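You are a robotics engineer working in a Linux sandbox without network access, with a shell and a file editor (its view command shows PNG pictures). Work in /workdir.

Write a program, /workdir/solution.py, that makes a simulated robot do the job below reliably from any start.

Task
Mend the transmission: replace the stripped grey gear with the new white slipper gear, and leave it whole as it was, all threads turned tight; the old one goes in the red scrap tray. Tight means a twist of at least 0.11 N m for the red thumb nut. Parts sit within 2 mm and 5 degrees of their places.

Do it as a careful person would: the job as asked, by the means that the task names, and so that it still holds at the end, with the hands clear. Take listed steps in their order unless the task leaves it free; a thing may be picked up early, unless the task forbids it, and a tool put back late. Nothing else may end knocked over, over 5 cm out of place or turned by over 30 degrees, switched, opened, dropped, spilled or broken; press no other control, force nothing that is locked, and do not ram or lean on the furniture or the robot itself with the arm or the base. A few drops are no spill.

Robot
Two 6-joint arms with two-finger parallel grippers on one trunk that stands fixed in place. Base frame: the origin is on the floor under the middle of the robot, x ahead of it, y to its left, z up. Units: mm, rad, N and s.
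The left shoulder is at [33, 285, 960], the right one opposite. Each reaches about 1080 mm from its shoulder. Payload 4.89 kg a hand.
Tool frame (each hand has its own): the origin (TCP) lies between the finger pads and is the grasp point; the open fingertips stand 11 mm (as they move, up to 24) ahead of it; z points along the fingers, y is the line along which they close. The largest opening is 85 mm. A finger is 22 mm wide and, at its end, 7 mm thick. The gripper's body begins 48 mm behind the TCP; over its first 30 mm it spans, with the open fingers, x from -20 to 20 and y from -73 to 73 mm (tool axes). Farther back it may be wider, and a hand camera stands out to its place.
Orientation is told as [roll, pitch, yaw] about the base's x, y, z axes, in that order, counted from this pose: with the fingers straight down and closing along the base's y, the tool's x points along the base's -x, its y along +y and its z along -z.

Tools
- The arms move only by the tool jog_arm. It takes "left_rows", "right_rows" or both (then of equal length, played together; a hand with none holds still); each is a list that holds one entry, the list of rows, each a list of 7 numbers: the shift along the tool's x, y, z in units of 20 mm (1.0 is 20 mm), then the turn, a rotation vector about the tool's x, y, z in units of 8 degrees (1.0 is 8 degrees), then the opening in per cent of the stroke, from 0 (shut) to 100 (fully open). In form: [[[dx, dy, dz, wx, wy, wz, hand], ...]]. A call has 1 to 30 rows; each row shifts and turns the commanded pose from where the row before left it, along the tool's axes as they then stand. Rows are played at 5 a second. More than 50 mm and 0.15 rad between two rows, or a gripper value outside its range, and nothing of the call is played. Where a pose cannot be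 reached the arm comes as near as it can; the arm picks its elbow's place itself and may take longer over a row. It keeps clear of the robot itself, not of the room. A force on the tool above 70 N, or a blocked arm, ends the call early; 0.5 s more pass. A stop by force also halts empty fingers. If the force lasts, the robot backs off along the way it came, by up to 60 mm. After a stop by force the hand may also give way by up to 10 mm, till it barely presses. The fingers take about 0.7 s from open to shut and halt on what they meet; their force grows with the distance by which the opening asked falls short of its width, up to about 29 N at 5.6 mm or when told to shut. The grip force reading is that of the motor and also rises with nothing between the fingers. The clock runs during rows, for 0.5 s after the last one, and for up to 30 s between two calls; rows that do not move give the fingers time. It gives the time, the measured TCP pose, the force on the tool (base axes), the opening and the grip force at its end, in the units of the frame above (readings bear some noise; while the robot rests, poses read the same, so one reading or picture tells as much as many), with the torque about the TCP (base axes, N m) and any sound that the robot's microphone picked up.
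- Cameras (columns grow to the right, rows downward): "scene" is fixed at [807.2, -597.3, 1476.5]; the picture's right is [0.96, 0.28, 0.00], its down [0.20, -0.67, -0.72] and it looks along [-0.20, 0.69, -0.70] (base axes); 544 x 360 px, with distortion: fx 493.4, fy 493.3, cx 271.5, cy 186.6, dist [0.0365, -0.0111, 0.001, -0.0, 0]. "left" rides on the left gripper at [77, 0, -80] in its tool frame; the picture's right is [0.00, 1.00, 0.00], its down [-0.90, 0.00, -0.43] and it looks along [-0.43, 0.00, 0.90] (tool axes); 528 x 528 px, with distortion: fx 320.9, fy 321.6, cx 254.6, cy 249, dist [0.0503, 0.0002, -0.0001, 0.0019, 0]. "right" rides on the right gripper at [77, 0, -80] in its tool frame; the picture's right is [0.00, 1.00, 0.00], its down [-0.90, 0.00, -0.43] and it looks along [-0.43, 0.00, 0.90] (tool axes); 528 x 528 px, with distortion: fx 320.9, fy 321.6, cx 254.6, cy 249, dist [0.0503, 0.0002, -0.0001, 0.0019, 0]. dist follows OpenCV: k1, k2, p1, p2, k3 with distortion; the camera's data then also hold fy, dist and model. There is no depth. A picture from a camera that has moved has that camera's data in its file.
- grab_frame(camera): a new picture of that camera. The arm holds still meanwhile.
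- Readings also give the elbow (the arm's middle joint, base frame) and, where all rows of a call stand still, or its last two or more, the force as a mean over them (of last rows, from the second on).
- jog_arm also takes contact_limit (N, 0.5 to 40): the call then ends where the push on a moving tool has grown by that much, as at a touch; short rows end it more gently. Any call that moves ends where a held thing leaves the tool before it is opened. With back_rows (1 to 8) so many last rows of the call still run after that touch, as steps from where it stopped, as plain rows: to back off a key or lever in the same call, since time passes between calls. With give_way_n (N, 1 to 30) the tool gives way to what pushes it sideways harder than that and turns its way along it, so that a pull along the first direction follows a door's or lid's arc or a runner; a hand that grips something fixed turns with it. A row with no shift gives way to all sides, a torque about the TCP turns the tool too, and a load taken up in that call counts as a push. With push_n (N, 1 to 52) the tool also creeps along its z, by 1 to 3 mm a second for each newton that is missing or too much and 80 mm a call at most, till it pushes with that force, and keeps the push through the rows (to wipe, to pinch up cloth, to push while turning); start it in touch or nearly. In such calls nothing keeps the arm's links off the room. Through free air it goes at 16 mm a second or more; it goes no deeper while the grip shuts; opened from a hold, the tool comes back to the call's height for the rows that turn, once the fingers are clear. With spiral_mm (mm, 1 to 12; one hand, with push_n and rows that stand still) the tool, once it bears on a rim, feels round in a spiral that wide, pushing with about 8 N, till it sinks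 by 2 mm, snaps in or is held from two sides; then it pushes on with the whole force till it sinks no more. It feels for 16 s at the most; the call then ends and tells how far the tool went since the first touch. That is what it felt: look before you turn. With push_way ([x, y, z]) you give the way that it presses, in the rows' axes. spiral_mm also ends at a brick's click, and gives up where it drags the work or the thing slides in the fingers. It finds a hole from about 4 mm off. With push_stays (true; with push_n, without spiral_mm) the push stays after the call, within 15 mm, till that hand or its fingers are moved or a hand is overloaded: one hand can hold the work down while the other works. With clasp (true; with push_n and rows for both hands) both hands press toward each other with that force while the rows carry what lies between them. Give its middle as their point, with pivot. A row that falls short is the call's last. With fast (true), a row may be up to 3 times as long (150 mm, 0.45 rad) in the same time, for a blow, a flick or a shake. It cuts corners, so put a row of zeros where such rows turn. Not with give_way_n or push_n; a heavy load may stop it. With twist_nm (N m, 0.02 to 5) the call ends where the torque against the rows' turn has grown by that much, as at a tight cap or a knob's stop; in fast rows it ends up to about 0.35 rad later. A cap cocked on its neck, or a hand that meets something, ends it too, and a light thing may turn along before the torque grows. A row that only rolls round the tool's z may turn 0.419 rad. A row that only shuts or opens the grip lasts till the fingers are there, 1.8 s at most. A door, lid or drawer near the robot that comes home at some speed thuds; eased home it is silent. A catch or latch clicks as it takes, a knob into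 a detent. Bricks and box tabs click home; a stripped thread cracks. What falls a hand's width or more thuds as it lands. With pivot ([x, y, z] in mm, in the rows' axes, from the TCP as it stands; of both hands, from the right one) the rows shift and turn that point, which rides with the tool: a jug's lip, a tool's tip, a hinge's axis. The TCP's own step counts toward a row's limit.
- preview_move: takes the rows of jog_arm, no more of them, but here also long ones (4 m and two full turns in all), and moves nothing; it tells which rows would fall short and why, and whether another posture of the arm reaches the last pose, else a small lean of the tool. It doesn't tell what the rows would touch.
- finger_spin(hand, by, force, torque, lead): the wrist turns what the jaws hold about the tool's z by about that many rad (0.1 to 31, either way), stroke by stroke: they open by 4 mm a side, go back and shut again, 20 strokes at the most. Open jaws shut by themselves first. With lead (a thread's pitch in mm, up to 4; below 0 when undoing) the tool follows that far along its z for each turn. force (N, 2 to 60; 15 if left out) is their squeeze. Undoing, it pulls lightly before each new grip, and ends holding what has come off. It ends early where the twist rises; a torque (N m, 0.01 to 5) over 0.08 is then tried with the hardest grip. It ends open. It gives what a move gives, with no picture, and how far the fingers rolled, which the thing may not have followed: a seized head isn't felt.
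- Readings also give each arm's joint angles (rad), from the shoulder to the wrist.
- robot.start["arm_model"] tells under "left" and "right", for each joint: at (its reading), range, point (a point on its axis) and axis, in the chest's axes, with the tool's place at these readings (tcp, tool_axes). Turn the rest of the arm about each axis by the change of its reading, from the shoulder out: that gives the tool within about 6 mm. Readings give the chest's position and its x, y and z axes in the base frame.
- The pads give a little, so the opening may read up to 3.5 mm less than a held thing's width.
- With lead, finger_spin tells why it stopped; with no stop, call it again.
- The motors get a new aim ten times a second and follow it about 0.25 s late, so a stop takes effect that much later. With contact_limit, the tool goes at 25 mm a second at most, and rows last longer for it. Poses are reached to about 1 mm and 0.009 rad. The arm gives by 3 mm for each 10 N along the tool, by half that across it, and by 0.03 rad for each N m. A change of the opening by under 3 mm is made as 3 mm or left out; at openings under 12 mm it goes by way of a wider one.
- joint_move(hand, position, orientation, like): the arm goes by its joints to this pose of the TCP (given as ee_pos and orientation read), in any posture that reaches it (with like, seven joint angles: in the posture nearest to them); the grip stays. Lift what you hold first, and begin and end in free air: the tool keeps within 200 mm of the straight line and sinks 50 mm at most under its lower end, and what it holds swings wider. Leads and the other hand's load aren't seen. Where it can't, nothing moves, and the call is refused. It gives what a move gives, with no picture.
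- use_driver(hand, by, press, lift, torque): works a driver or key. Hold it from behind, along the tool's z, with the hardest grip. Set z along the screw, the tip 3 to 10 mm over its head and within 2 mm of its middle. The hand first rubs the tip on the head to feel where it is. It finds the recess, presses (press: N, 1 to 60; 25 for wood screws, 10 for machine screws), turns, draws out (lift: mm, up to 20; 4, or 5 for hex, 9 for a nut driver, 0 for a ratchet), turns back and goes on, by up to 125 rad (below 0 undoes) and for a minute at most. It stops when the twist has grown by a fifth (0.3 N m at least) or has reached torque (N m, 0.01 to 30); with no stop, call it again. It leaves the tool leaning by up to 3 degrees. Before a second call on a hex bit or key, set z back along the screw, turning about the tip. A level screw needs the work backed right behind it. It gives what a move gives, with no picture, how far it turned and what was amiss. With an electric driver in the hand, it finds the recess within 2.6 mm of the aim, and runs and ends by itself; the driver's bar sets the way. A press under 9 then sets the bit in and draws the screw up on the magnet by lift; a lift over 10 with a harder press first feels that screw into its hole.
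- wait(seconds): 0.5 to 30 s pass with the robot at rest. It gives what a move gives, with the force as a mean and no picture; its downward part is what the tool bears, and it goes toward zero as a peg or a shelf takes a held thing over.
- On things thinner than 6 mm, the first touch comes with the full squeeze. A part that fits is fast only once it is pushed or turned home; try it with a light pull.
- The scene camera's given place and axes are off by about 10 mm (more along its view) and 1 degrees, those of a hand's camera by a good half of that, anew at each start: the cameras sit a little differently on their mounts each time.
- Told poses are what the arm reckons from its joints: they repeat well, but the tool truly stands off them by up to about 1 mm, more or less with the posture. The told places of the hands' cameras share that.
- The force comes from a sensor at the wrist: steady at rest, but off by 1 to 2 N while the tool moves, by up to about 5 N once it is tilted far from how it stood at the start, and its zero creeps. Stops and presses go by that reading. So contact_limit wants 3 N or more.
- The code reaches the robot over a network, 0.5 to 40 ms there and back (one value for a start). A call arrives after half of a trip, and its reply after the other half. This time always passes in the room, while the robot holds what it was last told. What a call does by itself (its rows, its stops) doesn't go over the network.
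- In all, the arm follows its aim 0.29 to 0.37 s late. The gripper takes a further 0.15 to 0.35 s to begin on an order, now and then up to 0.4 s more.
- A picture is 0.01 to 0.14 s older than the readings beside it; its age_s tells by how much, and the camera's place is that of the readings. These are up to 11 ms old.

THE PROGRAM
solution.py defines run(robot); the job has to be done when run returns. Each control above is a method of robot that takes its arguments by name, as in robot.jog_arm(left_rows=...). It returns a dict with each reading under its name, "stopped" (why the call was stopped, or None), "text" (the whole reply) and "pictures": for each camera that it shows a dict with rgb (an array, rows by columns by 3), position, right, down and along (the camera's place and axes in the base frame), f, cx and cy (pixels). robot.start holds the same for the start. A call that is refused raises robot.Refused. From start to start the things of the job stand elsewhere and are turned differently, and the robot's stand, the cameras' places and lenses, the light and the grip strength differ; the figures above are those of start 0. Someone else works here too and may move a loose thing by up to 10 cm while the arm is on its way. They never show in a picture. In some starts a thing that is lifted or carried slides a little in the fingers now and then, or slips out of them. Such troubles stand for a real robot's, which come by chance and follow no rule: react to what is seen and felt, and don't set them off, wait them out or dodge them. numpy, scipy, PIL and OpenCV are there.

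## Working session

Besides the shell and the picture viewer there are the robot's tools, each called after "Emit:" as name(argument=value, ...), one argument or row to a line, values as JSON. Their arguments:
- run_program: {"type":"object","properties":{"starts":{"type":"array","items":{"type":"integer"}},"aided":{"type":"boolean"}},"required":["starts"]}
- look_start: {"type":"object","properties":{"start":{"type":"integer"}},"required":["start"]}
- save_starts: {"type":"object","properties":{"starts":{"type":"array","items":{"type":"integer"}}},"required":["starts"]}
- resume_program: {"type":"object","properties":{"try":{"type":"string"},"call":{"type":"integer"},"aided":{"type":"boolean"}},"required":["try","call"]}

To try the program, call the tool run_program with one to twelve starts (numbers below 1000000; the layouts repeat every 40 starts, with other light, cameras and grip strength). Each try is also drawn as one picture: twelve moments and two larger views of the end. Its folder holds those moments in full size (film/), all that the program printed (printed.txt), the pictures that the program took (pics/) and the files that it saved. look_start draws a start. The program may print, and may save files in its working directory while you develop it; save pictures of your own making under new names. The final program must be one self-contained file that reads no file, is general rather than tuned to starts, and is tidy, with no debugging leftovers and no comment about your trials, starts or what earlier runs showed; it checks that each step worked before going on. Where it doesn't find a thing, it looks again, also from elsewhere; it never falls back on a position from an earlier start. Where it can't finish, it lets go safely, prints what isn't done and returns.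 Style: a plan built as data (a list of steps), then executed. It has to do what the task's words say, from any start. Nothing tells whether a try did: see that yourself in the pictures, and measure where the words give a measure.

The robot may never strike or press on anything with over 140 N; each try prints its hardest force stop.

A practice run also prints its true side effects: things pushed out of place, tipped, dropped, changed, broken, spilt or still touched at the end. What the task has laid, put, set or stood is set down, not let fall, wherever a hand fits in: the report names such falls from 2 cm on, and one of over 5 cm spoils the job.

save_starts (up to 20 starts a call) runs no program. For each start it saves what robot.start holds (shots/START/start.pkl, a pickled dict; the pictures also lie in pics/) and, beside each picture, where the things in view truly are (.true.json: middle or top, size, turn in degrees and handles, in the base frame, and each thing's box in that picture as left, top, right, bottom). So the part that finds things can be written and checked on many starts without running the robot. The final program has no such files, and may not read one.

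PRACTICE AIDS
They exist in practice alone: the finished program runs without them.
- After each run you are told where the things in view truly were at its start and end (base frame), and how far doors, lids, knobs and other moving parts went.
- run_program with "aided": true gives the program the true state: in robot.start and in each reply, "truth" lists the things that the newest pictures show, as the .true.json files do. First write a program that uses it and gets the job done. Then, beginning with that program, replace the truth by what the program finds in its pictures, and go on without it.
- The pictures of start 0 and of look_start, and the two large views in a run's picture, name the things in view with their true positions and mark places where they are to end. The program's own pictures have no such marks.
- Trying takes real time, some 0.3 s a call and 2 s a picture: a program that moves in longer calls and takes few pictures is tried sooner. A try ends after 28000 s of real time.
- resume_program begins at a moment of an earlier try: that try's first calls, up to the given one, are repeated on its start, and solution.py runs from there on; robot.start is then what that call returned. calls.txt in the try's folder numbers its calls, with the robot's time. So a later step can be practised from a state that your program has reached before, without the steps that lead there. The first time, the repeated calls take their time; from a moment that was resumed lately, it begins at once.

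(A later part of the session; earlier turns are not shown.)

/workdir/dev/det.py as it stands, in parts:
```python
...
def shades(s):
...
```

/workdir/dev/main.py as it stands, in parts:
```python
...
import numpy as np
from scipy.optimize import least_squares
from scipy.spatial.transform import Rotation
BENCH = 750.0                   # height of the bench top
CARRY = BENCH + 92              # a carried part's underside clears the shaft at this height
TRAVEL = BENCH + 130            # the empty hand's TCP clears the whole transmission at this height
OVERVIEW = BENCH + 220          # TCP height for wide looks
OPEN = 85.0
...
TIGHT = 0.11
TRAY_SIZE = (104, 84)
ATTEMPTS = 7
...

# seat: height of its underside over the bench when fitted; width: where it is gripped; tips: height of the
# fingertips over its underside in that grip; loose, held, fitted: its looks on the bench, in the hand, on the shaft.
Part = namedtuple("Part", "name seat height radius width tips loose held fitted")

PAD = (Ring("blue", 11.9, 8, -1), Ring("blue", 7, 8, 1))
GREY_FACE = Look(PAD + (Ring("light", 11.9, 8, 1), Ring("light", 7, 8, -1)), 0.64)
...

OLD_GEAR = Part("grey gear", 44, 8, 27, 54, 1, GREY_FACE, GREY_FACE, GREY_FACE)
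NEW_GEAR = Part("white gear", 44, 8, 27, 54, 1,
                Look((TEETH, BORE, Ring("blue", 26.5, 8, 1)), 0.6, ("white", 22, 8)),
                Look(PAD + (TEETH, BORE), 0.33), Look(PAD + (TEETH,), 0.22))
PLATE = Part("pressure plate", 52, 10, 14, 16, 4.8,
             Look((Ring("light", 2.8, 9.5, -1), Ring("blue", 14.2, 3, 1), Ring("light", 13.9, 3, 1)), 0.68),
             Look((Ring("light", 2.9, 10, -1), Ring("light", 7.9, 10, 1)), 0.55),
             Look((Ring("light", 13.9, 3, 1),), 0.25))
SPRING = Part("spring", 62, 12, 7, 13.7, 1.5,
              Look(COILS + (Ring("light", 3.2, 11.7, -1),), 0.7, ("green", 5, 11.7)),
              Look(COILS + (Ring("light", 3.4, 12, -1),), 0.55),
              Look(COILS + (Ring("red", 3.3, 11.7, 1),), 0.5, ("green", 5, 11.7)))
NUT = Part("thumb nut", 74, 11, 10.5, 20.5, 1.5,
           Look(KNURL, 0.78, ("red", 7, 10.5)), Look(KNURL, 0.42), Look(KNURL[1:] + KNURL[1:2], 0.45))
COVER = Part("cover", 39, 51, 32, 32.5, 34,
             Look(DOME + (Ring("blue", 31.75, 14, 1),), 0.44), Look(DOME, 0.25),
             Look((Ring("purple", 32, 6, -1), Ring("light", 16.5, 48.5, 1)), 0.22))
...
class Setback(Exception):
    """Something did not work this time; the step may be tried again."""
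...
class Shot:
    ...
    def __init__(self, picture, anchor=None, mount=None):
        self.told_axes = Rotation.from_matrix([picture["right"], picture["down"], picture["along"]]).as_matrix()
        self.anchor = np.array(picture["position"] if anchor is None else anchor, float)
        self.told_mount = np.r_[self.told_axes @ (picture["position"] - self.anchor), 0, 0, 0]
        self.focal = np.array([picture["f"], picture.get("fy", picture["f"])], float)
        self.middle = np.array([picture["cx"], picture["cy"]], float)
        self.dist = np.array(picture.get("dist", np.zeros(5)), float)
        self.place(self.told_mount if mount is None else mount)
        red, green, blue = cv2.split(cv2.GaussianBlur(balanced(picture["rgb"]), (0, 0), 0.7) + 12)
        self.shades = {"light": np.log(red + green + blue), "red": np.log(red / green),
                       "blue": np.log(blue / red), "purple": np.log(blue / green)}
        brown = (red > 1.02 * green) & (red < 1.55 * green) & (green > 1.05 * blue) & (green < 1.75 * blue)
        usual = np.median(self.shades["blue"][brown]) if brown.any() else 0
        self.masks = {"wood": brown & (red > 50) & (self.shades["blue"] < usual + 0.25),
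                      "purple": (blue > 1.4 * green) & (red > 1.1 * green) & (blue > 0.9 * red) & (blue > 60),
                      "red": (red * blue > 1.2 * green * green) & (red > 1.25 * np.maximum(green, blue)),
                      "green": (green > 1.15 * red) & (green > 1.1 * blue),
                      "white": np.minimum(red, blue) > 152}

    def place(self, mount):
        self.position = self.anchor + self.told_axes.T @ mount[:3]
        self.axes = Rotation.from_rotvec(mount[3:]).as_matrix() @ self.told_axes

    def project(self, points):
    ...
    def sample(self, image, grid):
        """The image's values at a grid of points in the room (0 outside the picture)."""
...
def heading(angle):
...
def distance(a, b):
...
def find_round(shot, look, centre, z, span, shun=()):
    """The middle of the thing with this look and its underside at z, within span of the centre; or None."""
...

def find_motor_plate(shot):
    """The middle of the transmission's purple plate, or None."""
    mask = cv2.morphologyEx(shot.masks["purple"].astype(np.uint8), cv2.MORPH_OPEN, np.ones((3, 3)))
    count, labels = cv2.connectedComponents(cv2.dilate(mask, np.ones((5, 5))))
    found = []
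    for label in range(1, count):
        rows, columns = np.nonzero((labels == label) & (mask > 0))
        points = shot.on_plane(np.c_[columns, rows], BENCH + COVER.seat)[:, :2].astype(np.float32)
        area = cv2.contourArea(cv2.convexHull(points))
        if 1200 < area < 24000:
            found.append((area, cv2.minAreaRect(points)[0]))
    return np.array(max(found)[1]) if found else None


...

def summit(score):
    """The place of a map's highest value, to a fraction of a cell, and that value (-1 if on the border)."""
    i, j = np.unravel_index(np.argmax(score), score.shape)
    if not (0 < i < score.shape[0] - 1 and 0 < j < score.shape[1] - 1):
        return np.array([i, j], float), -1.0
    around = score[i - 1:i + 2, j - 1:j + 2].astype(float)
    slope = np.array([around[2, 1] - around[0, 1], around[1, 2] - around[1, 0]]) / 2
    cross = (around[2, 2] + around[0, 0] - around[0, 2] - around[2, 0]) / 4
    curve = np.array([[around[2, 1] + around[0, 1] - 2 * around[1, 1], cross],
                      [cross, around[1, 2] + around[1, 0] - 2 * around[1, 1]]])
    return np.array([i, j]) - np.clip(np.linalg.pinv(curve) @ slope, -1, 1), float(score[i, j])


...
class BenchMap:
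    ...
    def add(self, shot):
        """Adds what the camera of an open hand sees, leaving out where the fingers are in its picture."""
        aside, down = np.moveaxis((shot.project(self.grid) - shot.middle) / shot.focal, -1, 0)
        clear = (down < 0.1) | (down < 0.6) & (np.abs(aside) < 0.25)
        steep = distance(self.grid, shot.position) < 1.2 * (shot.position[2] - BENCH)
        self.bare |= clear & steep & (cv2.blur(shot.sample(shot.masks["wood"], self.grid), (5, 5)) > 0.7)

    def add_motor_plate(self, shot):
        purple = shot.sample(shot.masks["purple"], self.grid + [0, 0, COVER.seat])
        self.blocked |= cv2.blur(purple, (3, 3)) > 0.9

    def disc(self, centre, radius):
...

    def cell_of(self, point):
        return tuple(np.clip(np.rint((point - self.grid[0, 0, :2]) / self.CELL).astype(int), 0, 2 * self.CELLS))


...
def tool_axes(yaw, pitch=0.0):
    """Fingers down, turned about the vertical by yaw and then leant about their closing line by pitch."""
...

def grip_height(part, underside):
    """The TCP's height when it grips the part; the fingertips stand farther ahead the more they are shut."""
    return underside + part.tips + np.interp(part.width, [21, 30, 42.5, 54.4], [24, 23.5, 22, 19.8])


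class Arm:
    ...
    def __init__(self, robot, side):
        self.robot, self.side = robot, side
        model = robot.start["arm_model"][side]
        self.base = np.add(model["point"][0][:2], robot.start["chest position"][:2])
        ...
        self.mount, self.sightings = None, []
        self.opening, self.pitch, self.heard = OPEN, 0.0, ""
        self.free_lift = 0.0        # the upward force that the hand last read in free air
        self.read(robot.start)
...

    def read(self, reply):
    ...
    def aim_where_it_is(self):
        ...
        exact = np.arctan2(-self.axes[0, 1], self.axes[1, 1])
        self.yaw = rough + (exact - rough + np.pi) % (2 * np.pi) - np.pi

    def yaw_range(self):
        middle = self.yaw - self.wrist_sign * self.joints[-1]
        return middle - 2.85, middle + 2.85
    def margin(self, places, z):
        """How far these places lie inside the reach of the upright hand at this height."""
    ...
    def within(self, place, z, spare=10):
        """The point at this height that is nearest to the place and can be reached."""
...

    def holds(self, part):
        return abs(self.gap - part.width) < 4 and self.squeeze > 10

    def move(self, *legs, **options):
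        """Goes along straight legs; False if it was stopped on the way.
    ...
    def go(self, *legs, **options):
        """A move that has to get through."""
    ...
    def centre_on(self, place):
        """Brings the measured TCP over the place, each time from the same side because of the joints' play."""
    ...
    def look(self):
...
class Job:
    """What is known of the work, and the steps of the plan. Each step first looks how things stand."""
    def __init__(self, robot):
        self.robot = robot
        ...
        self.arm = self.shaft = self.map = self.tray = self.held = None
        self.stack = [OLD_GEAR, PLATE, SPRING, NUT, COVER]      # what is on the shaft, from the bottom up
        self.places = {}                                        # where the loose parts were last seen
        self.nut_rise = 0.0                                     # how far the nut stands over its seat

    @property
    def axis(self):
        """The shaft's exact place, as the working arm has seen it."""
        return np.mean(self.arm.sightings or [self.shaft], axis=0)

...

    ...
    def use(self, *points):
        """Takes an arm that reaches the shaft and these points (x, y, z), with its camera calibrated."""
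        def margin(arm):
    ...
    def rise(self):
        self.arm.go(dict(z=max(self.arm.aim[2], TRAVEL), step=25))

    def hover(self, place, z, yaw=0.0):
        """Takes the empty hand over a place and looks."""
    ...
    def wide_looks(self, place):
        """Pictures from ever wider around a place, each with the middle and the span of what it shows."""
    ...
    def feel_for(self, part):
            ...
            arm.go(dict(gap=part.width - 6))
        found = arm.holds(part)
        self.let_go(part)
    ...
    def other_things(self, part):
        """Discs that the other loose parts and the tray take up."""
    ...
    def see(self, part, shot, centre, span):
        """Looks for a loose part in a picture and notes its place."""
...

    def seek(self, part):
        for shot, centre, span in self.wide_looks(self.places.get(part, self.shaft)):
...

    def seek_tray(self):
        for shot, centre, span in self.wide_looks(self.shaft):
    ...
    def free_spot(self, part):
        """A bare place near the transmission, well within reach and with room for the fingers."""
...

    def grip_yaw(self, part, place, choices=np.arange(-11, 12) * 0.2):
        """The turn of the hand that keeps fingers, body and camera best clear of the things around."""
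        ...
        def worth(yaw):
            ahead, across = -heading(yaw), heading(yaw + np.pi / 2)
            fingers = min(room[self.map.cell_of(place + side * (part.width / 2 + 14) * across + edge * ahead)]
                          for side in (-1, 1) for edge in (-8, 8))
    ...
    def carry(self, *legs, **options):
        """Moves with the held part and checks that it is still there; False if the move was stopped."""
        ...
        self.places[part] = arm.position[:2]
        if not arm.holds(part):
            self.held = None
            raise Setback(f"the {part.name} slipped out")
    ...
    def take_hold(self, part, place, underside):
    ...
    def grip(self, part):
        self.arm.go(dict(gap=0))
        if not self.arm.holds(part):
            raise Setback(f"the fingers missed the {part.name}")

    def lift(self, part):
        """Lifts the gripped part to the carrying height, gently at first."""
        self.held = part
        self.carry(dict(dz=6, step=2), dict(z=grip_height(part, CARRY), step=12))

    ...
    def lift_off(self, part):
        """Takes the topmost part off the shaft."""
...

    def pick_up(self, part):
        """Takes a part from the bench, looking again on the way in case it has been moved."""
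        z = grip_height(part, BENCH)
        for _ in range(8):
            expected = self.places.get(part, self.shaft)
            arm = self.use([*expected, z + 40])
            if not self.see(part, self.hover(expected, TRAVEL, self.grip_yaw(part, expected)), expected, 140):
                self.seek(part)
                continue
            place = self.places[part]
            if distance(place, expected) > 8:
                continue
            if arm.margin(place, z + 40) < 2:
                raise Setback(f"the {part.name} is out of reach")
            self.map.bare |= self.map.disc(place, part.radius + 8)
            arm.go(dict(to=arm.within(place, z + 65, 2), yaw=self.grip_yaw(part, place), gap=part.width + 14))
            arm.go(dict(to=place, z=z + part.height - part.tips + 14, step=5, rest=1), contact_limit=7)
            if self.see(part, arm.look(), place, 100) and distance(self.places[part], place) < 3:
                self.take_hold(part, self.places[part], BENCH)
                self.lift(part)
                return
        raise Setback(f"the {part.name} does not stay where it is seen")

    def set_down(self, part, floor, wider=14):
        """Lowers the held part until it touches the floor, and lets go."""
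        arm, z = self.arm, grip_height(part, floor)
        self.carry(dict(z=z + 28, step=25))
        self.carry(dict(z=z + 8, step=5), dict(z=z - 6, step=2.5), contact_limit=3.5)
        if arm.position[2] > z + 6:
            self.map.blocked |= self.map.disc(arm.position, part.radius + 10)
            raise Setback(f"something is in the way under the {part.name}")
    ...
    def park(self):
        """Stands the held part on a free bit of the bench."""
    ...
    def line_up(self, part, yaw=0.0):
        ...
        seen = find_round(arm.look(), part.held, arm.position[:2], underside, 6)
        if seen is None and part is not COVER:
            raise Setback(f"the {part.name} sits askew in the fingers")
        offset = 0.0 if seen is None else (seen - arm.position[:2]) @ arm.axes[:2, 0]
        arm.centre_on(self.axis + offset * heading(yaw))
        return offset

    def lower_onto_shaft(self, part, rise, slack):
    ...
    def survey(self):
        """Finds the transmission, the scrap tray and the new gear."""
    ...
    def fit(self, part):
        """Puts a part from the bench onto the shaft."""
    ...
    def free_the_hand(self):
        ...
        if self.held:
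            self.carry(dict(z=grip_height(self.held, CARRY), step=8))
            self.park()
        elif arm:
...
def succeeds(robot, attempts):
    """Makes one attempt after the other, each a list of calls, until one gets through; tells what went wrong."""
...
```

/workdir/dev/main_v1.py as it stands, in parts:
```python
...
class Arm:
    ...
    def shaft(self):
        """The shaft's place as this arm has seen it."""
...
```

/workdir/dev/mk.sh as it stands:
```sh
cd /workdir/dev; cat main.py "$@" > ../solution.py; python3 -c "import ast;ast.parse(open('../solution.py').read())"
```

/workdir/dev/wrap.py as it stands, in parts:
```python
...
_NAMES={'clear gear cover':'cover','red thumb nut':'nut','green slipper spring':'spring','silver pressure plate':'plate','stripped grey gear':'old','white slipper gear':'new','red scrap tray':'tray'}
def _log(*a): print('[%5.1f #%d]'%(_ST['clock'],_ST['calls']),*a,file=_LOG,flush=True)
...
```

View /tmp/a.png

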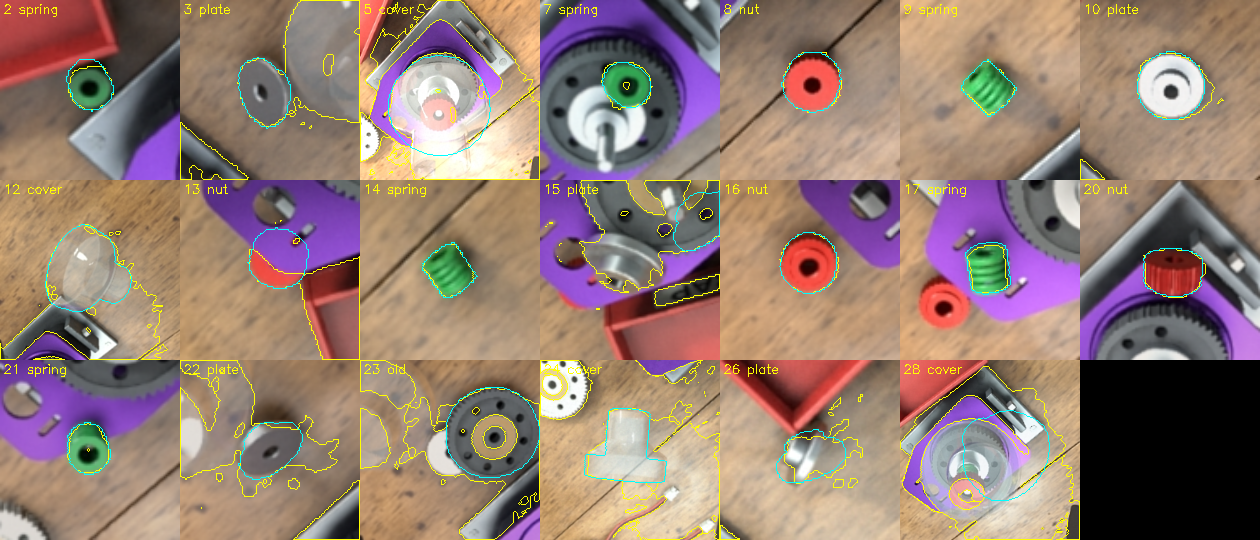

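```bash
cd /workdir/dev; cp main.py main_v2.py; python3 - <<'E'
s=open('main.py').read()
def rep(a,b,n=1):
    global s
    assert s.count(a)==n,(s.count(a),a)
    s=s.replace(a,b)
def between(a,b,new):
    global s
    i=s.index(a); j=s.index(b,i); s=s[:i]+new+s[j:]
rep('import least_squares','import least_squares, minimize')
rep('''TRAY_SIZE =''','''LEAN = (-0.6, 0.87)             # how far the hand may lean over the bench, toward its camera and away from it
TRAY_SIZE =''')
rep('''# seat: height of its underside over the bench when fitted; width: where it is gripped; tips: height of the
# fingertips over its underside in that grip; loose, held, fitted: its looks on the bench, in the hand, on the shaft.
Part = namedtuple("Part", "name seat height radius width tips loose held fitted")
''','''# A shape is a pile of drums, each (radius, bottom, top). A tumbled part is gripped by its first drum, at the waist.
Shape = namedtuple("Shape", "colour waist drums")

# seat: height of its underside over the bench when fitted; width: where it is gripped; tips: height of the
# fingertips over its underside in that grip; loose, held, fitted: its looks on the bench, in the hand, on the shaft.
Part = namedtuple("Part", "name seat height radius width tips shape loose held fitted")
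''')
rep('Part("grey gear", 44, 8, 27, 54, 1, GREY_FACE','Part("grey gear", 44, 8, 27, 54, 1, DISC, GREY_FACE')
rep('Part("white gear", 44, 8, 27, 54, 1,\n','Part("white gear", 44, 8, 27, 54, 1, DISC,\n')
rep('Part("pressure plate", 52, 10, 14, 16, 4.8,\n','Part("pressure plate", 52, 10, 14, 16, 4.8, Shape("grey", 1.5, ((14, 0, 3), (8, 3, 10))),\n')
rep('Part("spring", 62, 12, 7, 13.7, 1.5,\n','Part("spring", 62, 12, 7, 13.7, 1.5, Shape("green", 6, ((6.6, 0, 12),)),\n')
rep('Part("thumb nut", 74, 11, 10.5, 20.5, 1.5,\n','Part("thumb nut", 74, 11, 10.5, 20.5, 1.5, Shape("red", 6.5, ((10.3, 2, 11), (7, 0, 2))),\n')
rep('Part("cover", 39, 51, 32, 32.5, 34,\n','Part("cover", 39, 51, 32, 32.5, 34, Shape("haze", 42, ((16.5, 15, 51), (32, 0, 15))),\n')
rep('''
OLD_GEAR = Part(''','''DISC = Shape("grey", 4, ((26.7, 0, 8),))

OLD_GEAR = Part(''')
# masks
between('''        brown = (red > 1.02''','''    def place(self, mount)''','''        aside, down = (np.indices(red.shape)[::-1] - self.middle[:, None, None]) / self.focal[:, None, None]
        beside_fingers = (down < 0.1) | (down < 0.6) & (np.abs(aside) < 0.25) | (anchor is None)
        brown = (red > 1.02 * green) & (red < 1.55 * green) & (green > 1.05 * blue) & (green < 1.75 * blue)
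        usual = np.median(self.shades["blue"][brown]) if brown.any() else 0
        vividness = np.hypot(self.shades["blue"], self.shades["red"])
        self.masks = {"wood": brown & (red > 50) & (self.shades["blue"] < usual + 0.25),
                      "purple": (blue > 1.4 * green) & (red > 1.1 * green) & (blue > 0.9 * red) & (blue > 60),
                      "red": (red * blue > 1.2 * green * green) & (red > 1.25 * np.maximum(green, blue)),
                      "green": (green > 1.15 * red) & (green > 1.1 * blue),
                      "white": np.minimum(red, blue) > 152,
                      "grey": beside_fingers & (vividness < -0.5 * usual),
                      "haze": beside_fingers & (vividness < -0.72 * usual)}
        self.masks["bench"] = beside_fingers & self.masks["wood"]

''')
between('''        """Adds what the camera of an open hand sees''','''    def add_motor_plate''','''        """Adds what the camera of an open hand sees."""
        steep = distance(self.grid, shot.position) < 1.2 * (shot.position[2] - BENCH)
        self.bare |= steep & (cv2.blur(shot.sample(shot.masks["bench"], self.grid), (5, 5)) > 0.7)

''')
rep('''def summit(score):''','''def find_patch(shots, part, bench, allowed, heights):
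    """The point over an allowed cell where the pictures agree best on a patch of the part's colour; or None."""
    size, best = int((part.radius + part.height / 2) / bench.CELL), (0.2, None)
    for height in heights:
        grid = bench.grid + [0, 0, height]
        colour = np.mean([shot.sample(shot.masks[part.shape.colour], grid) for shot in shots], axis=0) ** 2
        score = allowed * (cv2.blur(colour, (size, size)) - cv2.blur(colour, (5 * size // 2,) * 2))
        if score.max() > best[0]:
            best = score.max(), grid.reshape(-1, 3)[score.argmax()]
    return best[1]


def fit_pose(shots, part, middle):
    """The waist and the axis of a part that lies any way up near a point, going by its outlines; or None."""
    circle = heading(np.arange(20) * np.pi / 10).T
    drums = np.array([[[*(radius * way), height - part.height / 2] for height in ends for way in circle]
                      for radius, *ends in part.shape.drums])
    views = []
    for shot in shots:
        scale = shot.focal[0] / np.linalg.norm(shot.position - middle)
        half = int(1.3 * scale * (np.linalg.norm(drums, axis=-1).max() + 14))
        pixel = np.rint(shot.project(middle))
        colour = cv2.getRectSubPix(np.float32(shot.masks[part.shape.colour]), (2 * half + 1,) * 2, tuple(pixel))
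        views.append((shot, pixel - half, colour, np.ones((2 * int(3 * scale) + 1,) * 2)))

    def misfit(pose):
        points, overlaps = pose[:3] + drums @ Rotation.from_euler("ZY", pose[3:]).as_matrix().T, []
        for shot, corner, colour, border in views:
            drawn = np.zeros(colour.shape, np.uint8)
            for drum in np.rint(16 * (shot.project(points) - corner)).astype(np.int32):
                cv2.fillConvexPoly(drawn, cv2.convexHull(drum), 255, cv2.LINE_AA, 4)
            spilt = ((cv2.dilate(drawn, border) - drawn) * colour).sum()
            overlaps.append((drawn * colour).sum() / (drawn.sum() + spilt + 1))
        afloat = points[..., 2].min() - BENCH
        return 0.03 * max(0, -afloat) + 0.005 * np.clip(afloat, 0, 8) - np.mean(overlaps)

    def improved(poses, effort):
        steps = np.vstack([np.zeros(5), np.diag([2, 2, 2, 0.25, 0.25])])
        fits = [minimize(misfit, pose, method="Nelder-Mead", options=dict(initial_simplex=pose + steps, maxfev=effort))
                for pose in poses]
        return [fit.x for fit in sorted(fits, key=lambda fit: fit.fun)]

    starts = [np.r_[middle, turn, tilt] for turn in np.arange(8) * np.pi / 4 for tilt in (0.3, 0.9, 1.6, 2.3, 2.85)]
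    pose = improved(improved(starts, 40)[:8], 200)[0]
    axis = Rotation.from_euler("ZY", pose[3:]).as_matrix()[:, 2]
    return (pose[:3] + (part.shape.waist - part.height / 2) * axis, axis) if misfit(pose) < -0.55 else None


def summit(score):''')
rep('''    def cell_of(self''','''    def lane(self, room, yaw, length):
        """For each cell, the least room along a line through it, this far to both sides."""
        half = int(length / self.CELL)
        line = np.zeros((2 * half + 1,) * 2, np.uint8)
        line[tuple(np.rint(half + np.outer(heading(yaw), np.arange(-half, half + 1, 5))).astype(int))] = 1
        return cv2.erode(room, line)

    def cell_of(self''')
rep('''def grip_height(part, underside):
    """The TCP's height when it grips the part; the fingertips stand farther ahead the more they are shut."""
    return underside + part.tips + np.interp(part.width, [21, 30, 42.5, 54.4], [24, 23.5, 22, 19.8])
''','''def tips_ahead(gap):
    """How far the fingertips stand ahead of the TCP at this opening."""
    return np.interp(gap, [21, 30, 42.5, 54.4], [24, 23.5, 22, 19.8])


def grip_height(part, underside):
    """The TCP's height when it grips the upright part."""
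    return underside + part.tips + tips_ahead(part.width)
''')
rep('''        self.opening, self.pitch, self.heard = OPEN, 0.0, ""
''','''        self.opening, self.heard = OPEN, ""
''')
rep('''(2 * np.pi) - np.pi

    def yaw_range''','''(2 * np.pi) - np.pi
        self.pitch = np.arcsin(self.axes[2, 0]) * (abs(self.axes[2, 0]) > 0.02)

    def yaw_range''')
rep('''    def holds(self, part):
        return abs(self.gap - part.width) < 4 and self.squeeze > 10''','''    def holds(self, width):
        return abs(self.gap - width) < 4 and self.squeeze > 10''')
rep('found = arm.holds(part)','found = arm.holds(part.width)')
rep('''        if not arm.holds(part):
            self.held = None''','''        if not arm.holds(self.held_width):
            self.held = None''')
rep('if not self.arm.holds(part):','if not self.arm.holds(part.width):')
rep('''        self.held = part
        self.carry(dict(dz=6, step=2), dict(z=grip_height(part, CARRY), step=12))''','''        self.held, self.held_width, self.sag = part, self.arm.gap, 0.0
        self.carry(dict(dz=6, step=2), dict(z=grip_height(part, CARRY) + higher, step=12))''')
rep('def lift(self, part):','def lift(self, part, higher=0):')
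between('''        self.stack = [OLD_GEAR, PLATE''','''    @property''','''        self.stack = [OLD_GEAR, PLATE, SPRING, NUT, COVER]      # what is on the shaft, from the bottom up
        self.places = {}            # where the loose parts were last seen
        self.awkward = set()        # loose parts that could not be gripped the usual way
        self.nut_rise = 0.0         # how far the nut stands over its seat
        self.held_width = 0.0
        self.sag = 0.0              # how far the held part may have slid down in the fingers

''')
rep('''        self.arm.go(dict(z=max(self.arm.aim[2], TRAVEL), step=25))''','''        self.arm.go(dict(z=max(self.arm.aim[2], TRAVEL), step=25), dict(pitch=0))''')
between('    def seek(self, part):','    def seek_tray','''    def search(self, part):
        """Whether the part is seen standing anywhere on the bench."""
        return any(self.see(part, *view) for view in self.wide_looks(self.places.get(part, self.shaft)))

    def seek(self, part):
        if not self.search(part):
            raise Setback(f"the {part.name} is not to be seen")

''')
between('    def pick_up(self, part):','    def set_down','''    def pick_up(self, part):
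        """Takes a part from the bench, looking again on the way in case it has been moved."""
        z, yaws = grip_height(part, BENCH), YAWS
        for _ in range(8):
            expected = self.places.get(part, self.shaft)
            arm = self.use([*expected, z + 40])
            yaw = self.grip_yaw(part, expected, yaws)
            if self.see(part, self.hover(expected, TRAVEL, yaw), expected, 140):
                place = self.places[part]
                if distance(place, expected) > 8:
                    continue
                if arm.margin(place, z + 40) < 2:
                    raise Setback(f"the {part.name} is out of reach")
                self.map.bare |= self.map.disc(place, part.radius + 8)
                arm.go(dict(to=arm.within(place, z + 65, 2), gap=part.width + 14))
                self.awkward.add(part)
                arm.go(dict(to=place, z=z + part.height - part.tips + 14, step=5, rest=1), contact_limit=7)
                if self.see(part, arm.look(), place, 100) and distance(self.places[part], place) < 3:
                    self.take_hold(part, self.places[part], BENCH)
                    self.awkward.remove(part)
                    self.lift(part)
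                    return
                self.awkward.remove(part)
            else:
                self.seek(part)
            if distance(self.places[part], expected) < 8:
                yaws = YAWS[np.abs(YAWS - yaw) > 0.7]
        raise Setback(f"the {part.name} does not stay where it is seen")

''')
rep('choices=np.arange(-11, 12) * 0.2','choices=YAWS')
rep('''TRAY_SIZE =''','''YAWS = np.arange(-11, 12) * 0.2   # the turns of the hand to choose from
TRAY_SIZE =''')
rep('''        self.carry(dict(z=z + 28, step=25))
        self.carry(dict(z=z + 8, step=5), dict(z=z - 6, step=2.5), contact_limit=3.5)
        if arm.position[2] > z + 6:
''','''        self.carry(dict(z=z + 32, step=25))
        self.carry(dict(z=z + 8, step=5), dict(z=z - 6, step=2.5), contact_limit=3.5)
        if arm.position[2] > z + 6 + self.sag:
            self.sag = arm.position[2] - z
''')
rep('''        if seen is None and part is not COVER:
            raise Setback(f"the {part.name} sits askew in the fingers")
        offset = 0.0 if seen is None else (seen - arm.position[:2]) @ arm.axes[:2, 0]
''','''        offset = 0.0 if seen is None else (seen - arm.position[:2]) @ arm.axes[:2, 0]
        if abs(offset) > 2.6 or seen is None and part is not COVER:
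            raise Setback(f"the {part.name} sits askew in the fingers")
''')
rep('''            self.carry(dict(z=grip_height(self.held, CARRY), step=8))
''','''            self.carry(dict(z=max(arm.aim[2], grip_height(self.held, CARRY)), step=8), dict(pitch=0))
''')
rep('''                return
        self.seek(part)


def first''','''                return
        if part in self.awkward or not self.search(part):
            self.awkward.discard(part)
            self.stand_up(part)

    def stand_up(self, part):
        """Takes a part that has tumbled to a free place and turns it over, time after time, until it stands."""
        for _ in range(5):
            waist, axis = self.find_tumbled(part)
            spot, yaw = self.turning_place(part)
            lean, turn = self.grip_tumbled(part, waist, axis, distance(waist, spot) < 30, yaw)
            arm = self.arm
            yaw = min(yaw, yaw - np.pi, key=lambda choice: abs(choice - arm.yaw))
            self.carry(dict(to=spot, yaw=yaw), dict(pitch=np.clip(lean + turn, *LEAN)))
            self.carry(dict(z=BENCH + 40 + part.radius, step=20))
            self.carry(dict(z=BENCH + 10, step=3), contact_limit=4)
            self.held = None
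            arm.go(dict(gap=min(OPEN, arm.gap + 16), rest=3))
            self.rise()
            if self.see(part, self.hover(spot, TRAVEL), spot, 60):
                return
        raise Setback(f"the {part.name} cannot be stood upright")

    def find_tumbled(self, part):
        """The waist and the axis of a part that may lie any way up, on the bench or on the transmission."""
        bench, vivid = self.map, part.shape.colour in ("red", "green")
        allowed = bench.bare | bench.disc(self.shaft, 250 * vivid)
        for place, radius in self.other_things(part):
            allowed &= ~bench.disc(place, radius * (not vivid))
        low = [part.height / 2 + 2]
        for shot, centre, span in self.wide_looks(self.places.get(part, self.shaft)):
            guess = find_patch([shot], part, bench, allowed & bench.disc(centre, span), low)
            if guess is None:
                continue
            self.use([*guess[:2], TRAVEL])
            shots = [self.hover(guess, TRAVEL, yaw) for yaw in (-1.6, 0.0, 1.6)]
            middle = find_patch(shots, part, bench, bench.disc(guess, 30), range(6, 66, 6) if vivid else low)
            pose = None if middle is None else fit_pose(shots, part, middle)
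            if pose:
                waist, axis = pose
                self.places[part] = waist[:2]
                if abs(axis[2]) > 0.92:
                    stands = any(stands_upright(shot, part, waist, waist[2] - part.shape.waist) for shot in shots)
                    axis = np.array([0, 0, 1.0 if stands else -1.0])
                return waist, axis
            allowed &= ~bench.disc(guess, 15)
        raise Setback(f"the {part.name} is not to be seen")

    def turning_place(self, part):
        """A spot and a yaw, across the arm's reach, at which the hand has room to lean to both sides."""
        bench, arm, choices = self.map, self.arm, []
        room = bench.room([(place, radius + 10) for place, radius in self.other_things(part)])
        outward = np.arctan2(*(self.shaft - arm.base)[::-1])
        for yaw in outward + np.pi / 2 + np.array([0, -0.3, 0.3, -0.6, 0.6]):
            worth = np.minimum(bench.lane(room, yaw, 120), 50) + 2 * np.minimum(room, part.radius + 30)
            worth -= 0.03 * distance(bench.grid, self.shaft) + np.maximum(0, 80 - arm.margin(bench.grid, TRAVEL))
            choices.append((worth.max(), bench.grid.reshape(-1, 3)[worth.argmax(), :2], yaw))
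        return max(choices, key=lambda choice: choice[0])[1:]

    def grip_tumbled(self, part, waist, axis, in_lane, lane_yaw):
        """Grips and lifts a tumbled part; gives the hand's lean, and the further lean that would set it upright."""
        arm, flat, width = self.arm, abs(axis[2]) == 1, 2 * part.shape.drums[0][0]
        best = lane_yaw if flat else np.arctan2(-axis[1], -axis[0])
        in_lane = in_lane and abs(np.sin(best - lane_yaw)) < 0.5
        choices = np.clip([best, best - np.copysign(np.pi, best)], *arm.yaw_range())
        yaw = choices[0] if in_lane else self.grip_yaw(part, waist[:2], YAWS if flat else choices, width)
        turn = np.arctan2(-axis[:2] @ heading(yaw), axis[2])
        turn = (turn + 0.6) % (np.pi if len(part.shape.drums) == 1 else 2 * np.pi) - 0.6
        lean = LEAN[0] * (in_lane and turn > LEAN[1])
        on_pad = np.array([6 if lean else -4 * (turn > 0.5), 0, tips_ahead(width) - 3])
        point = waist - tool_axes(yaw, lean) @ on_pad
        point[2] = max(point[2], BENCH + 1 + tips_ahead(width) * np.cos(lean) - 11 * np.sin(lean))
        arm.go(dict(to=point[:2], yaw=yaw, gap=width + 14), dict(pitch=lean), dict(z=point[2] + 45, step=20))
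        arm.centre_on(point[:2])
        arm.move(dict(z=point[2], step=4), contact_limit=5)
        arm.go(dict(gap=0))
        if arm.gap < 7:
            raise Setback(f"the fingers missed the {part.name}")
        self.lift(part, part.radius)
        return lean, turn


def first''')
rep('''    def grip_yaw(self, part, place, choices=YAWS):''','''    def grip_yaw(self, part, place, choices=YAWS, width=None):''')
rep('side * (part.width / 2 + 14)','side * ((width or part.width) / 2 + 14)')
rep('''def find_motor_plate''','''def stands_upright(shot, part, place, z):
    return find_round(shot, part.loose, place, z, 4) is not None


def find_motor_plate''')
open('main.py','w').write(s)
E
python3 -c "import main"; cat > drop.py <<'E'

# ======== experiment: rescue ========
import random as _rnd
def _key(part): return _NAMES[next(n for n in _NAMES if n.endswith(part.name.split()[-1]) and part.name.split()[0] in n)]
def _tell(job,part,word):
    (c,tilt)=_ST['truth'][_key(part)]; c=np.array(c)
    print(word,_key(part),(c-[*job.shaft,750]).round(),'tilt',tilt,'t=%d'%_ST['clock'],flush=True); _log('==',word,_key(part))
def _drop(job,part):
    arm=job.arm
    if _rnd.random()<MIX:
        way=_rnd.choice([8,15,25,35,50]); a=_rnd.uniform(0,6.28)
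        if part is COVER: way=_rnd.choice([35,50])
        job.carry(dict(yaw=0)); job.carry(dict(to=job.axis+way*heading(a),rest=1))
    else:
        spot=job.free_spot(part); job.carry(dict(yaw=0)); job.carry(dict(to=spot,z=CARRY+45,yaw=_rnd.choice([-1,1])*_rnd.uniform(1,2))); job.carry(dict(pitch=_rnd.uniform(.9,1.3)),dict(dz=-25))
    arm.move(dict(gap=part.width+6)); job.held=None
    job.rise(); job.hover(job.places[part],OVERVIEW); _tell(job,part,'LANDED')
MIX=0.5
def _run(robot):
    _rnd.seed(float(robot.start['left_ee_pos'][0])+_time.time())
    job=Job(robot); job.survey()
    for part in (COVER,NUT,SPRING,PLATE,OLD_GEAR):
        try:
            job.use(); job.lift_off(part)
            if part is COVER and _rnd.random()<0.5: job.park(); continue
            _drop(job,part)
        except Setback as e: print('before',e)
        ok=succeeds(robot,[[(job.recover,part),(job.take_off,part)]+([(job.pick_up,part),(job.park,)] if PICK else [])]*3)
        _tell(job,part,'OK' if ok else 'FAILED')
        if not ok:
            succeeds(robot,[[(job.free_the_hand,)]])
            if _ST['truth'][_key(part)][0][2]>795: break
PICK=True
E
cat >> wrap.py <<'E'
_fit_pose=fit_pose
def fit_pose(shots,part,middle):
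    r=_fit_pose(shots,part,middle); _log('      pose',part.name,'from',middle,r and (r[0],r[1]*100,'tilt %d'%np.degrees(np.arccos(r[1][2])))); return r
E
sh mk.sh wrap.py drop.py
```

```text
(no output)
```

Emit:
run_program(
  starts=[310,311,312,313],
  aided=true,
)

```text
start 310: the program ran to its end; ended at 904 s after 735 calls; force stops 2, the hardest at 70 N; side effects: none; picture: runs/022_start310/film.png
truly, at the start (base frame, mm): white slipper gear middle [675.0, -205.0, 754.0], turned -83.0 degrees; silver pressure plate middle [686.0, -21.0, 807.0], turned -45.0 degrees; green slipper spring middle [686.0, -21.0, 818.0], turned -45.0 degrees; red thumb nut middle [686.0, -21.0, 829.0], turned -45.0 degrees; clear gear cover middle [686.0, -21.0, 815.0], turned -45.0 degrees; stripped grey gear middle [686.0, -21.0, 798.0], turned -45.0 degrees; red scrap tray top [516.0, 35.0, 754.0], turned -45.0 degrees; red scrap tray middle [516.0, 35.0, 761.0], turned -45.0 degrees; sponge middle [806.0, 297.0, 765.0]
truly, at the end (base frame, mm): white slipper gear middle [675.0, -205.0, 754.0], turned -83.0 degrees; silver pressure plate middle [686.0, -21.0, 807.0], turned -45.0 degrees; green slipper spring middle [686.0, -21.0, 818.0], turned -45.0 degrees; red thumb nut middle [686.0, -21.0, 829.0], turned -45.0 degrees; clear gear cover middle [512.0, 44.0, 779.0], turned -103.0 degrees; stripped grey gear middle [686.0, -21.0, 798.0], turned -45.0 degrees; red scrap tray top [516.0, 35.0, 754.0], turned -45.0 degrees
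truly, parts that move: charge current dial turns from -60 (shut) to 60 (open) degrees: 0 at the start, 0 to 0 on the way, 0 at the end; charger start key slides from 0 (shut) to 2 (open) mm: -0 at the start, -0 to -0 on the way, -0 at the end; load test key slides from 0 (shut) to 2 (open) mm: -0 at the start, -0 to -0 on the way, -0 at the end; left cabinet fourth row first drawer slides from 0 (shut) to 105 (open) mm: 0 at the start, 0 to 0 on the way, 0 at the end; left cabinet top row second drawer slides from 0 (shut) to 105 (open) mm: 0 at the start, 0 to 0 on the way, 0 at the end; left cabinet third row first drawer slides from 0 (shut) to 105 (open) mm: 0 at the start, 0 to 0 on the way, 0 at the end
LANDED cover [-173.   65.   29.] tilt 115 t=43
Setback: the cover does not stay where it is seen
Setback: a move was stopped on its way
Setback: a move was stopped on its way
FAILED cover [-173.   65.   29.] tilt 115 t=355
before the fingers missed the thumb nut
Setback: the thumb nut does not stay where it is seen
Setback: the thumb nut does not stay where it is seen
Setback: the thumb nut does not stay where it is seen
FAILED nut [ 1. -0. 79.] tilt 0 t=902

start 311: the program ran to its end; ended at 513 s after 359 calls; force stops 0; side effects: none; picture: runs/022_start311/film.png
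truly, at the start (base frame, mm): white slipper gear middle [879.0, -71.0, 754.0], turned -127.0 degrees; silver pressure plate middle [792.0, 85.0, 807.0], turned -45.0 degrees; green slipper spring middle [792.0, 85.0, 818.0], turned -45.0 degrees; red thumb nut middle [792.0, 85.0, 829.0], turned -45.0 degrees; clear gear cover middle [792.0, 85.0, 815.0], turned -45.0 degrees; stripped grey gear middle [792.0, 85.0, 798.0], turned -45.0 degrees; red scrap tray top [725.0, 7.0, 757.0], turned -83.0 degrees; red scrap tray middle [725.0, 7.0, 764.0], turned -83.0 degrees
truly, at the end (base frame, mm): 
truly, parts that move: charge current dial turns from -60 (shut) to 60 (open) degrees: 0 at the start, 0 to 0 on the way, 0 at the end; charger start key slides from 0 (shut) to 2 (open) mm: -0 at the start, -0 to -0 on the way, -0 at the end
LANDED nut [ 91. 117.   5.] tilt 180 t=135
OK nut [ 91. 117.   5.] tilt 180 t=164
LANDED spring [ 1.  1. 68.] tilt 0 t=182
Setback: a move was stopped on its way
OK spring [ 1.  1. 68.] tilt 0 t=310
before the fingers missed the pressure plate
Setback: the fingers missed the pressure plate
Setback: the fingers missed the pressure plate
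Setback: the fingers missed the pressure plate
FAILED plate [ 1.  1. 57.] tilt 0 t=510

start 312: the program ran to its end; ended at 538 s after 389 calls; force stops 0; side effects: slipper gear worn was dropped, not set down; picture: runs/022_start312/film.png
truly, at the start (base frame, mm): white slipper gear middle [867.0, -130.0, 754.0], turned 139.0 degrees; silver pressure plate middle [721.0, 85.0, 807.0], turned -45.0 degrees; green slipper spring middle [721.0, 85.0, 818.0], turned -45.0 degrees; red thumb nut middle [721.0, 85.0, 829.0], turned -45.0 degrees; clear gear cover middle [721.0, 85.0, 815.0], turned -45.0 degrees; stripped grey gear middle [721.0, 85.0, 798.0], turned -45.0 degrees; red scrap tray top [638.0, 35.0, 757.0], turned 36.0 degrees; red scrap tray middle [638.0, 34.0, 764.0], turned 36.0 degrees
truly, at the end (base frame, mm): white slipper gear middle [867.0, -130.0, 754.0], turned 139.0 degrees; silver pressure plate middle [745.0, -34.0, 755.0], turned 116.0 degrees; red thumb nut middle [630.0, 157.0, 755.0], turned 60.0 degrees; clear gear cover middle [779.0, 193.0, 775.0], turned -45.0 degrees; stripped grey gear middle [826.0, 14.0, 754.0], turned -104.0 degrees; red scrap tray top [638.0, 35.0, 757.0], turned 36.0 degrees; green pack plug middle [889.0, 83.0, 753.0], turned 49.0 degrees; green pack lead middle [926.0, 42.0, 753.0]; gold pack plug middle [928.0, 122.0, 753.0], turned 49.0 degrees; red scrap tray middle [638.0, 34.0, 764.0], turned 36.0 degrees; gold pack lead middle [965.0, 81.0, 753.0]; green label pack middle [993.0, -25.0, 758.0], turned -45.0 degrees; gold label pack middle [1032.0, 14.0, 758.0], turned -45.0 degrees; charger start key middle [987.0, 242.0, 800.0], slid to -0.0 (shut 0.0, open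 2.0); charge current dial middle [955.0, 274.0, 806.0], turned to 0.0 degrees (shut -60.0, open 60.0); load test key middle [1083.0, 129.0, 778.0], slid to -0.0 (shut 0.0, open 2.0)
truly, parts that move: charge current dial turns from -60 (shut) to 60 (open) degrees: 0 at the start, 0 to 0 on the way, 0 at the end; charger start key slides from 0 (shut) to 2 (open) mm: -0 at the start, -0 to -0 on the way, -0 at the end; load test key slides from 0 (shut) to 2 (open) mm: -0 at the start, -0 to -0 on the way, -0 at the end
LANDED nut [-87.  42.   5.] tilt 0 t=139
OK nut [-90.  73.   5.] tilt 0 t=167
LANDED spring [-33.  98.   6.] tilt 90 t=192
Setback: the spring does not stay where it is seen
Setback: the spring does not stay where it is seen
Setback: the spring does not stay where it is seen
FAILED spring [-33.  98.   6.] tilt 90 t=375
LANDED plate [ 32. -99.   5.] tilt 0 t=405
OK plate [  25. -118.    5.] tilt 0 t=434
LANDED old [106. -70.   4.] tilt 0 t=459
Setback: the fingers missed the grey gear
Setback: the fingers missed the grey gear
Setback: the fingers missed the grey gear
FAILED old [106. -70.   4.] tilt 0 t=534

start 313: the program ran to its end; ended at 526 s after 370 calls; force stops 0; side effects: none; picture: runs/022_start313/film.png
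truly, at the start (base frame, mm): white slipper gear middle [743.0, -157.0, 754.0], turned 157.0 degrees; silver pressure plate middle [615.0, 50.0, 807.0], turned -45.0 degrees; red thumb nut middle [615.0, 50.0, 829.0], turned -45.0 degrees; clear gear cover middle [615.0, 50.0, 815.0], turned -45.0 degrees; stripped grey gear middle [615.0, 50.0, 798.0], turned -45.0 degrees; red scrap tray top [445.0, 106.0, 754.0], turned -45.0 degrees; sponge middle [735.0, 368.0, 765.0]; charge current dial middle [849.0, 239.0, 806.0], turned to 0.0 degrees (shut -60.0, open 60.0); charger start key middle [881.0, 207.0, 800.0], slid to -0.0 (shut 0.0, open 2.0); pack charger middle [894.0, 230.0, 776.0], turned -45.0 degrees; gold pack plug middle [822.0, 87.0, 753.0], turned 49.0 degrees; green pack plug middle [783.0, 48.0, 753.0], turned 49.0 degrees; red scrap tray middle [445.0, 106.0, 761.0], turned -45.0 degrees; gold pack lead middle [859.0, 46.0, 753.0]
truly, at the end (base frame, mm): white slipper gear middle [743.0, -157.0, 754.0], turned 157.0 degrees; silver pressure plate middle [615.0, 50.0, 807.0], turned -45.0 degrees; green slipper spring middle [726.0, -7.0, 756.0], turned 148.0 degrees; red thumb nut middle [599.0, -65.0, 755.0], turned 58.0 degrees; clear gear cover middle [685.0, 149.0, 775.0], turned -45.0 degrees; stripped grey gear middle [615.0, 50.0, 798.0], turned -45.0 degrees; red scrap tray top [445.0, 106.0, 754.0], turned -45.0 degrees; sponge middle [735.0, 368.0, 765.0]
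truly, parts that move: charge current dial turns from -60 (shut) to 60 (open) degrees: 0 at the start, 0 to 0 on the way, 0 at the end; charger start key slides from 0 (shut) to 2 (open) mm: -0 at the start, -0 to -0 on the way, -0 at the end; load test key slides from 0 (shut) to 2 (open) mm: -0 at the start, -0 to -0 on the way, -0 at the end
LANDED nut [144.  51.   5.] tilt 0 t=138
OK nut [ -15. -115.    5.] tilt 0 t=168
LANDED spring [112. -57.   6.] tilt 90 t=195
Setback: the spring does not stay where it is seen
Setback: the spring does not stay where it is seen
Setback: the spring does not stay where it is seen
FAILED spring [112. -57.   6.] tilt 90 t=378
before the fingers missed the pressure plate
Setback: what is on the shaft cannot be made out
Setback: what is on the shaft cannot be made out
Setback: what is on the shaft cannot be made out
FAILED plate [ 1.  0. 57.] tilt 0 t=524
```

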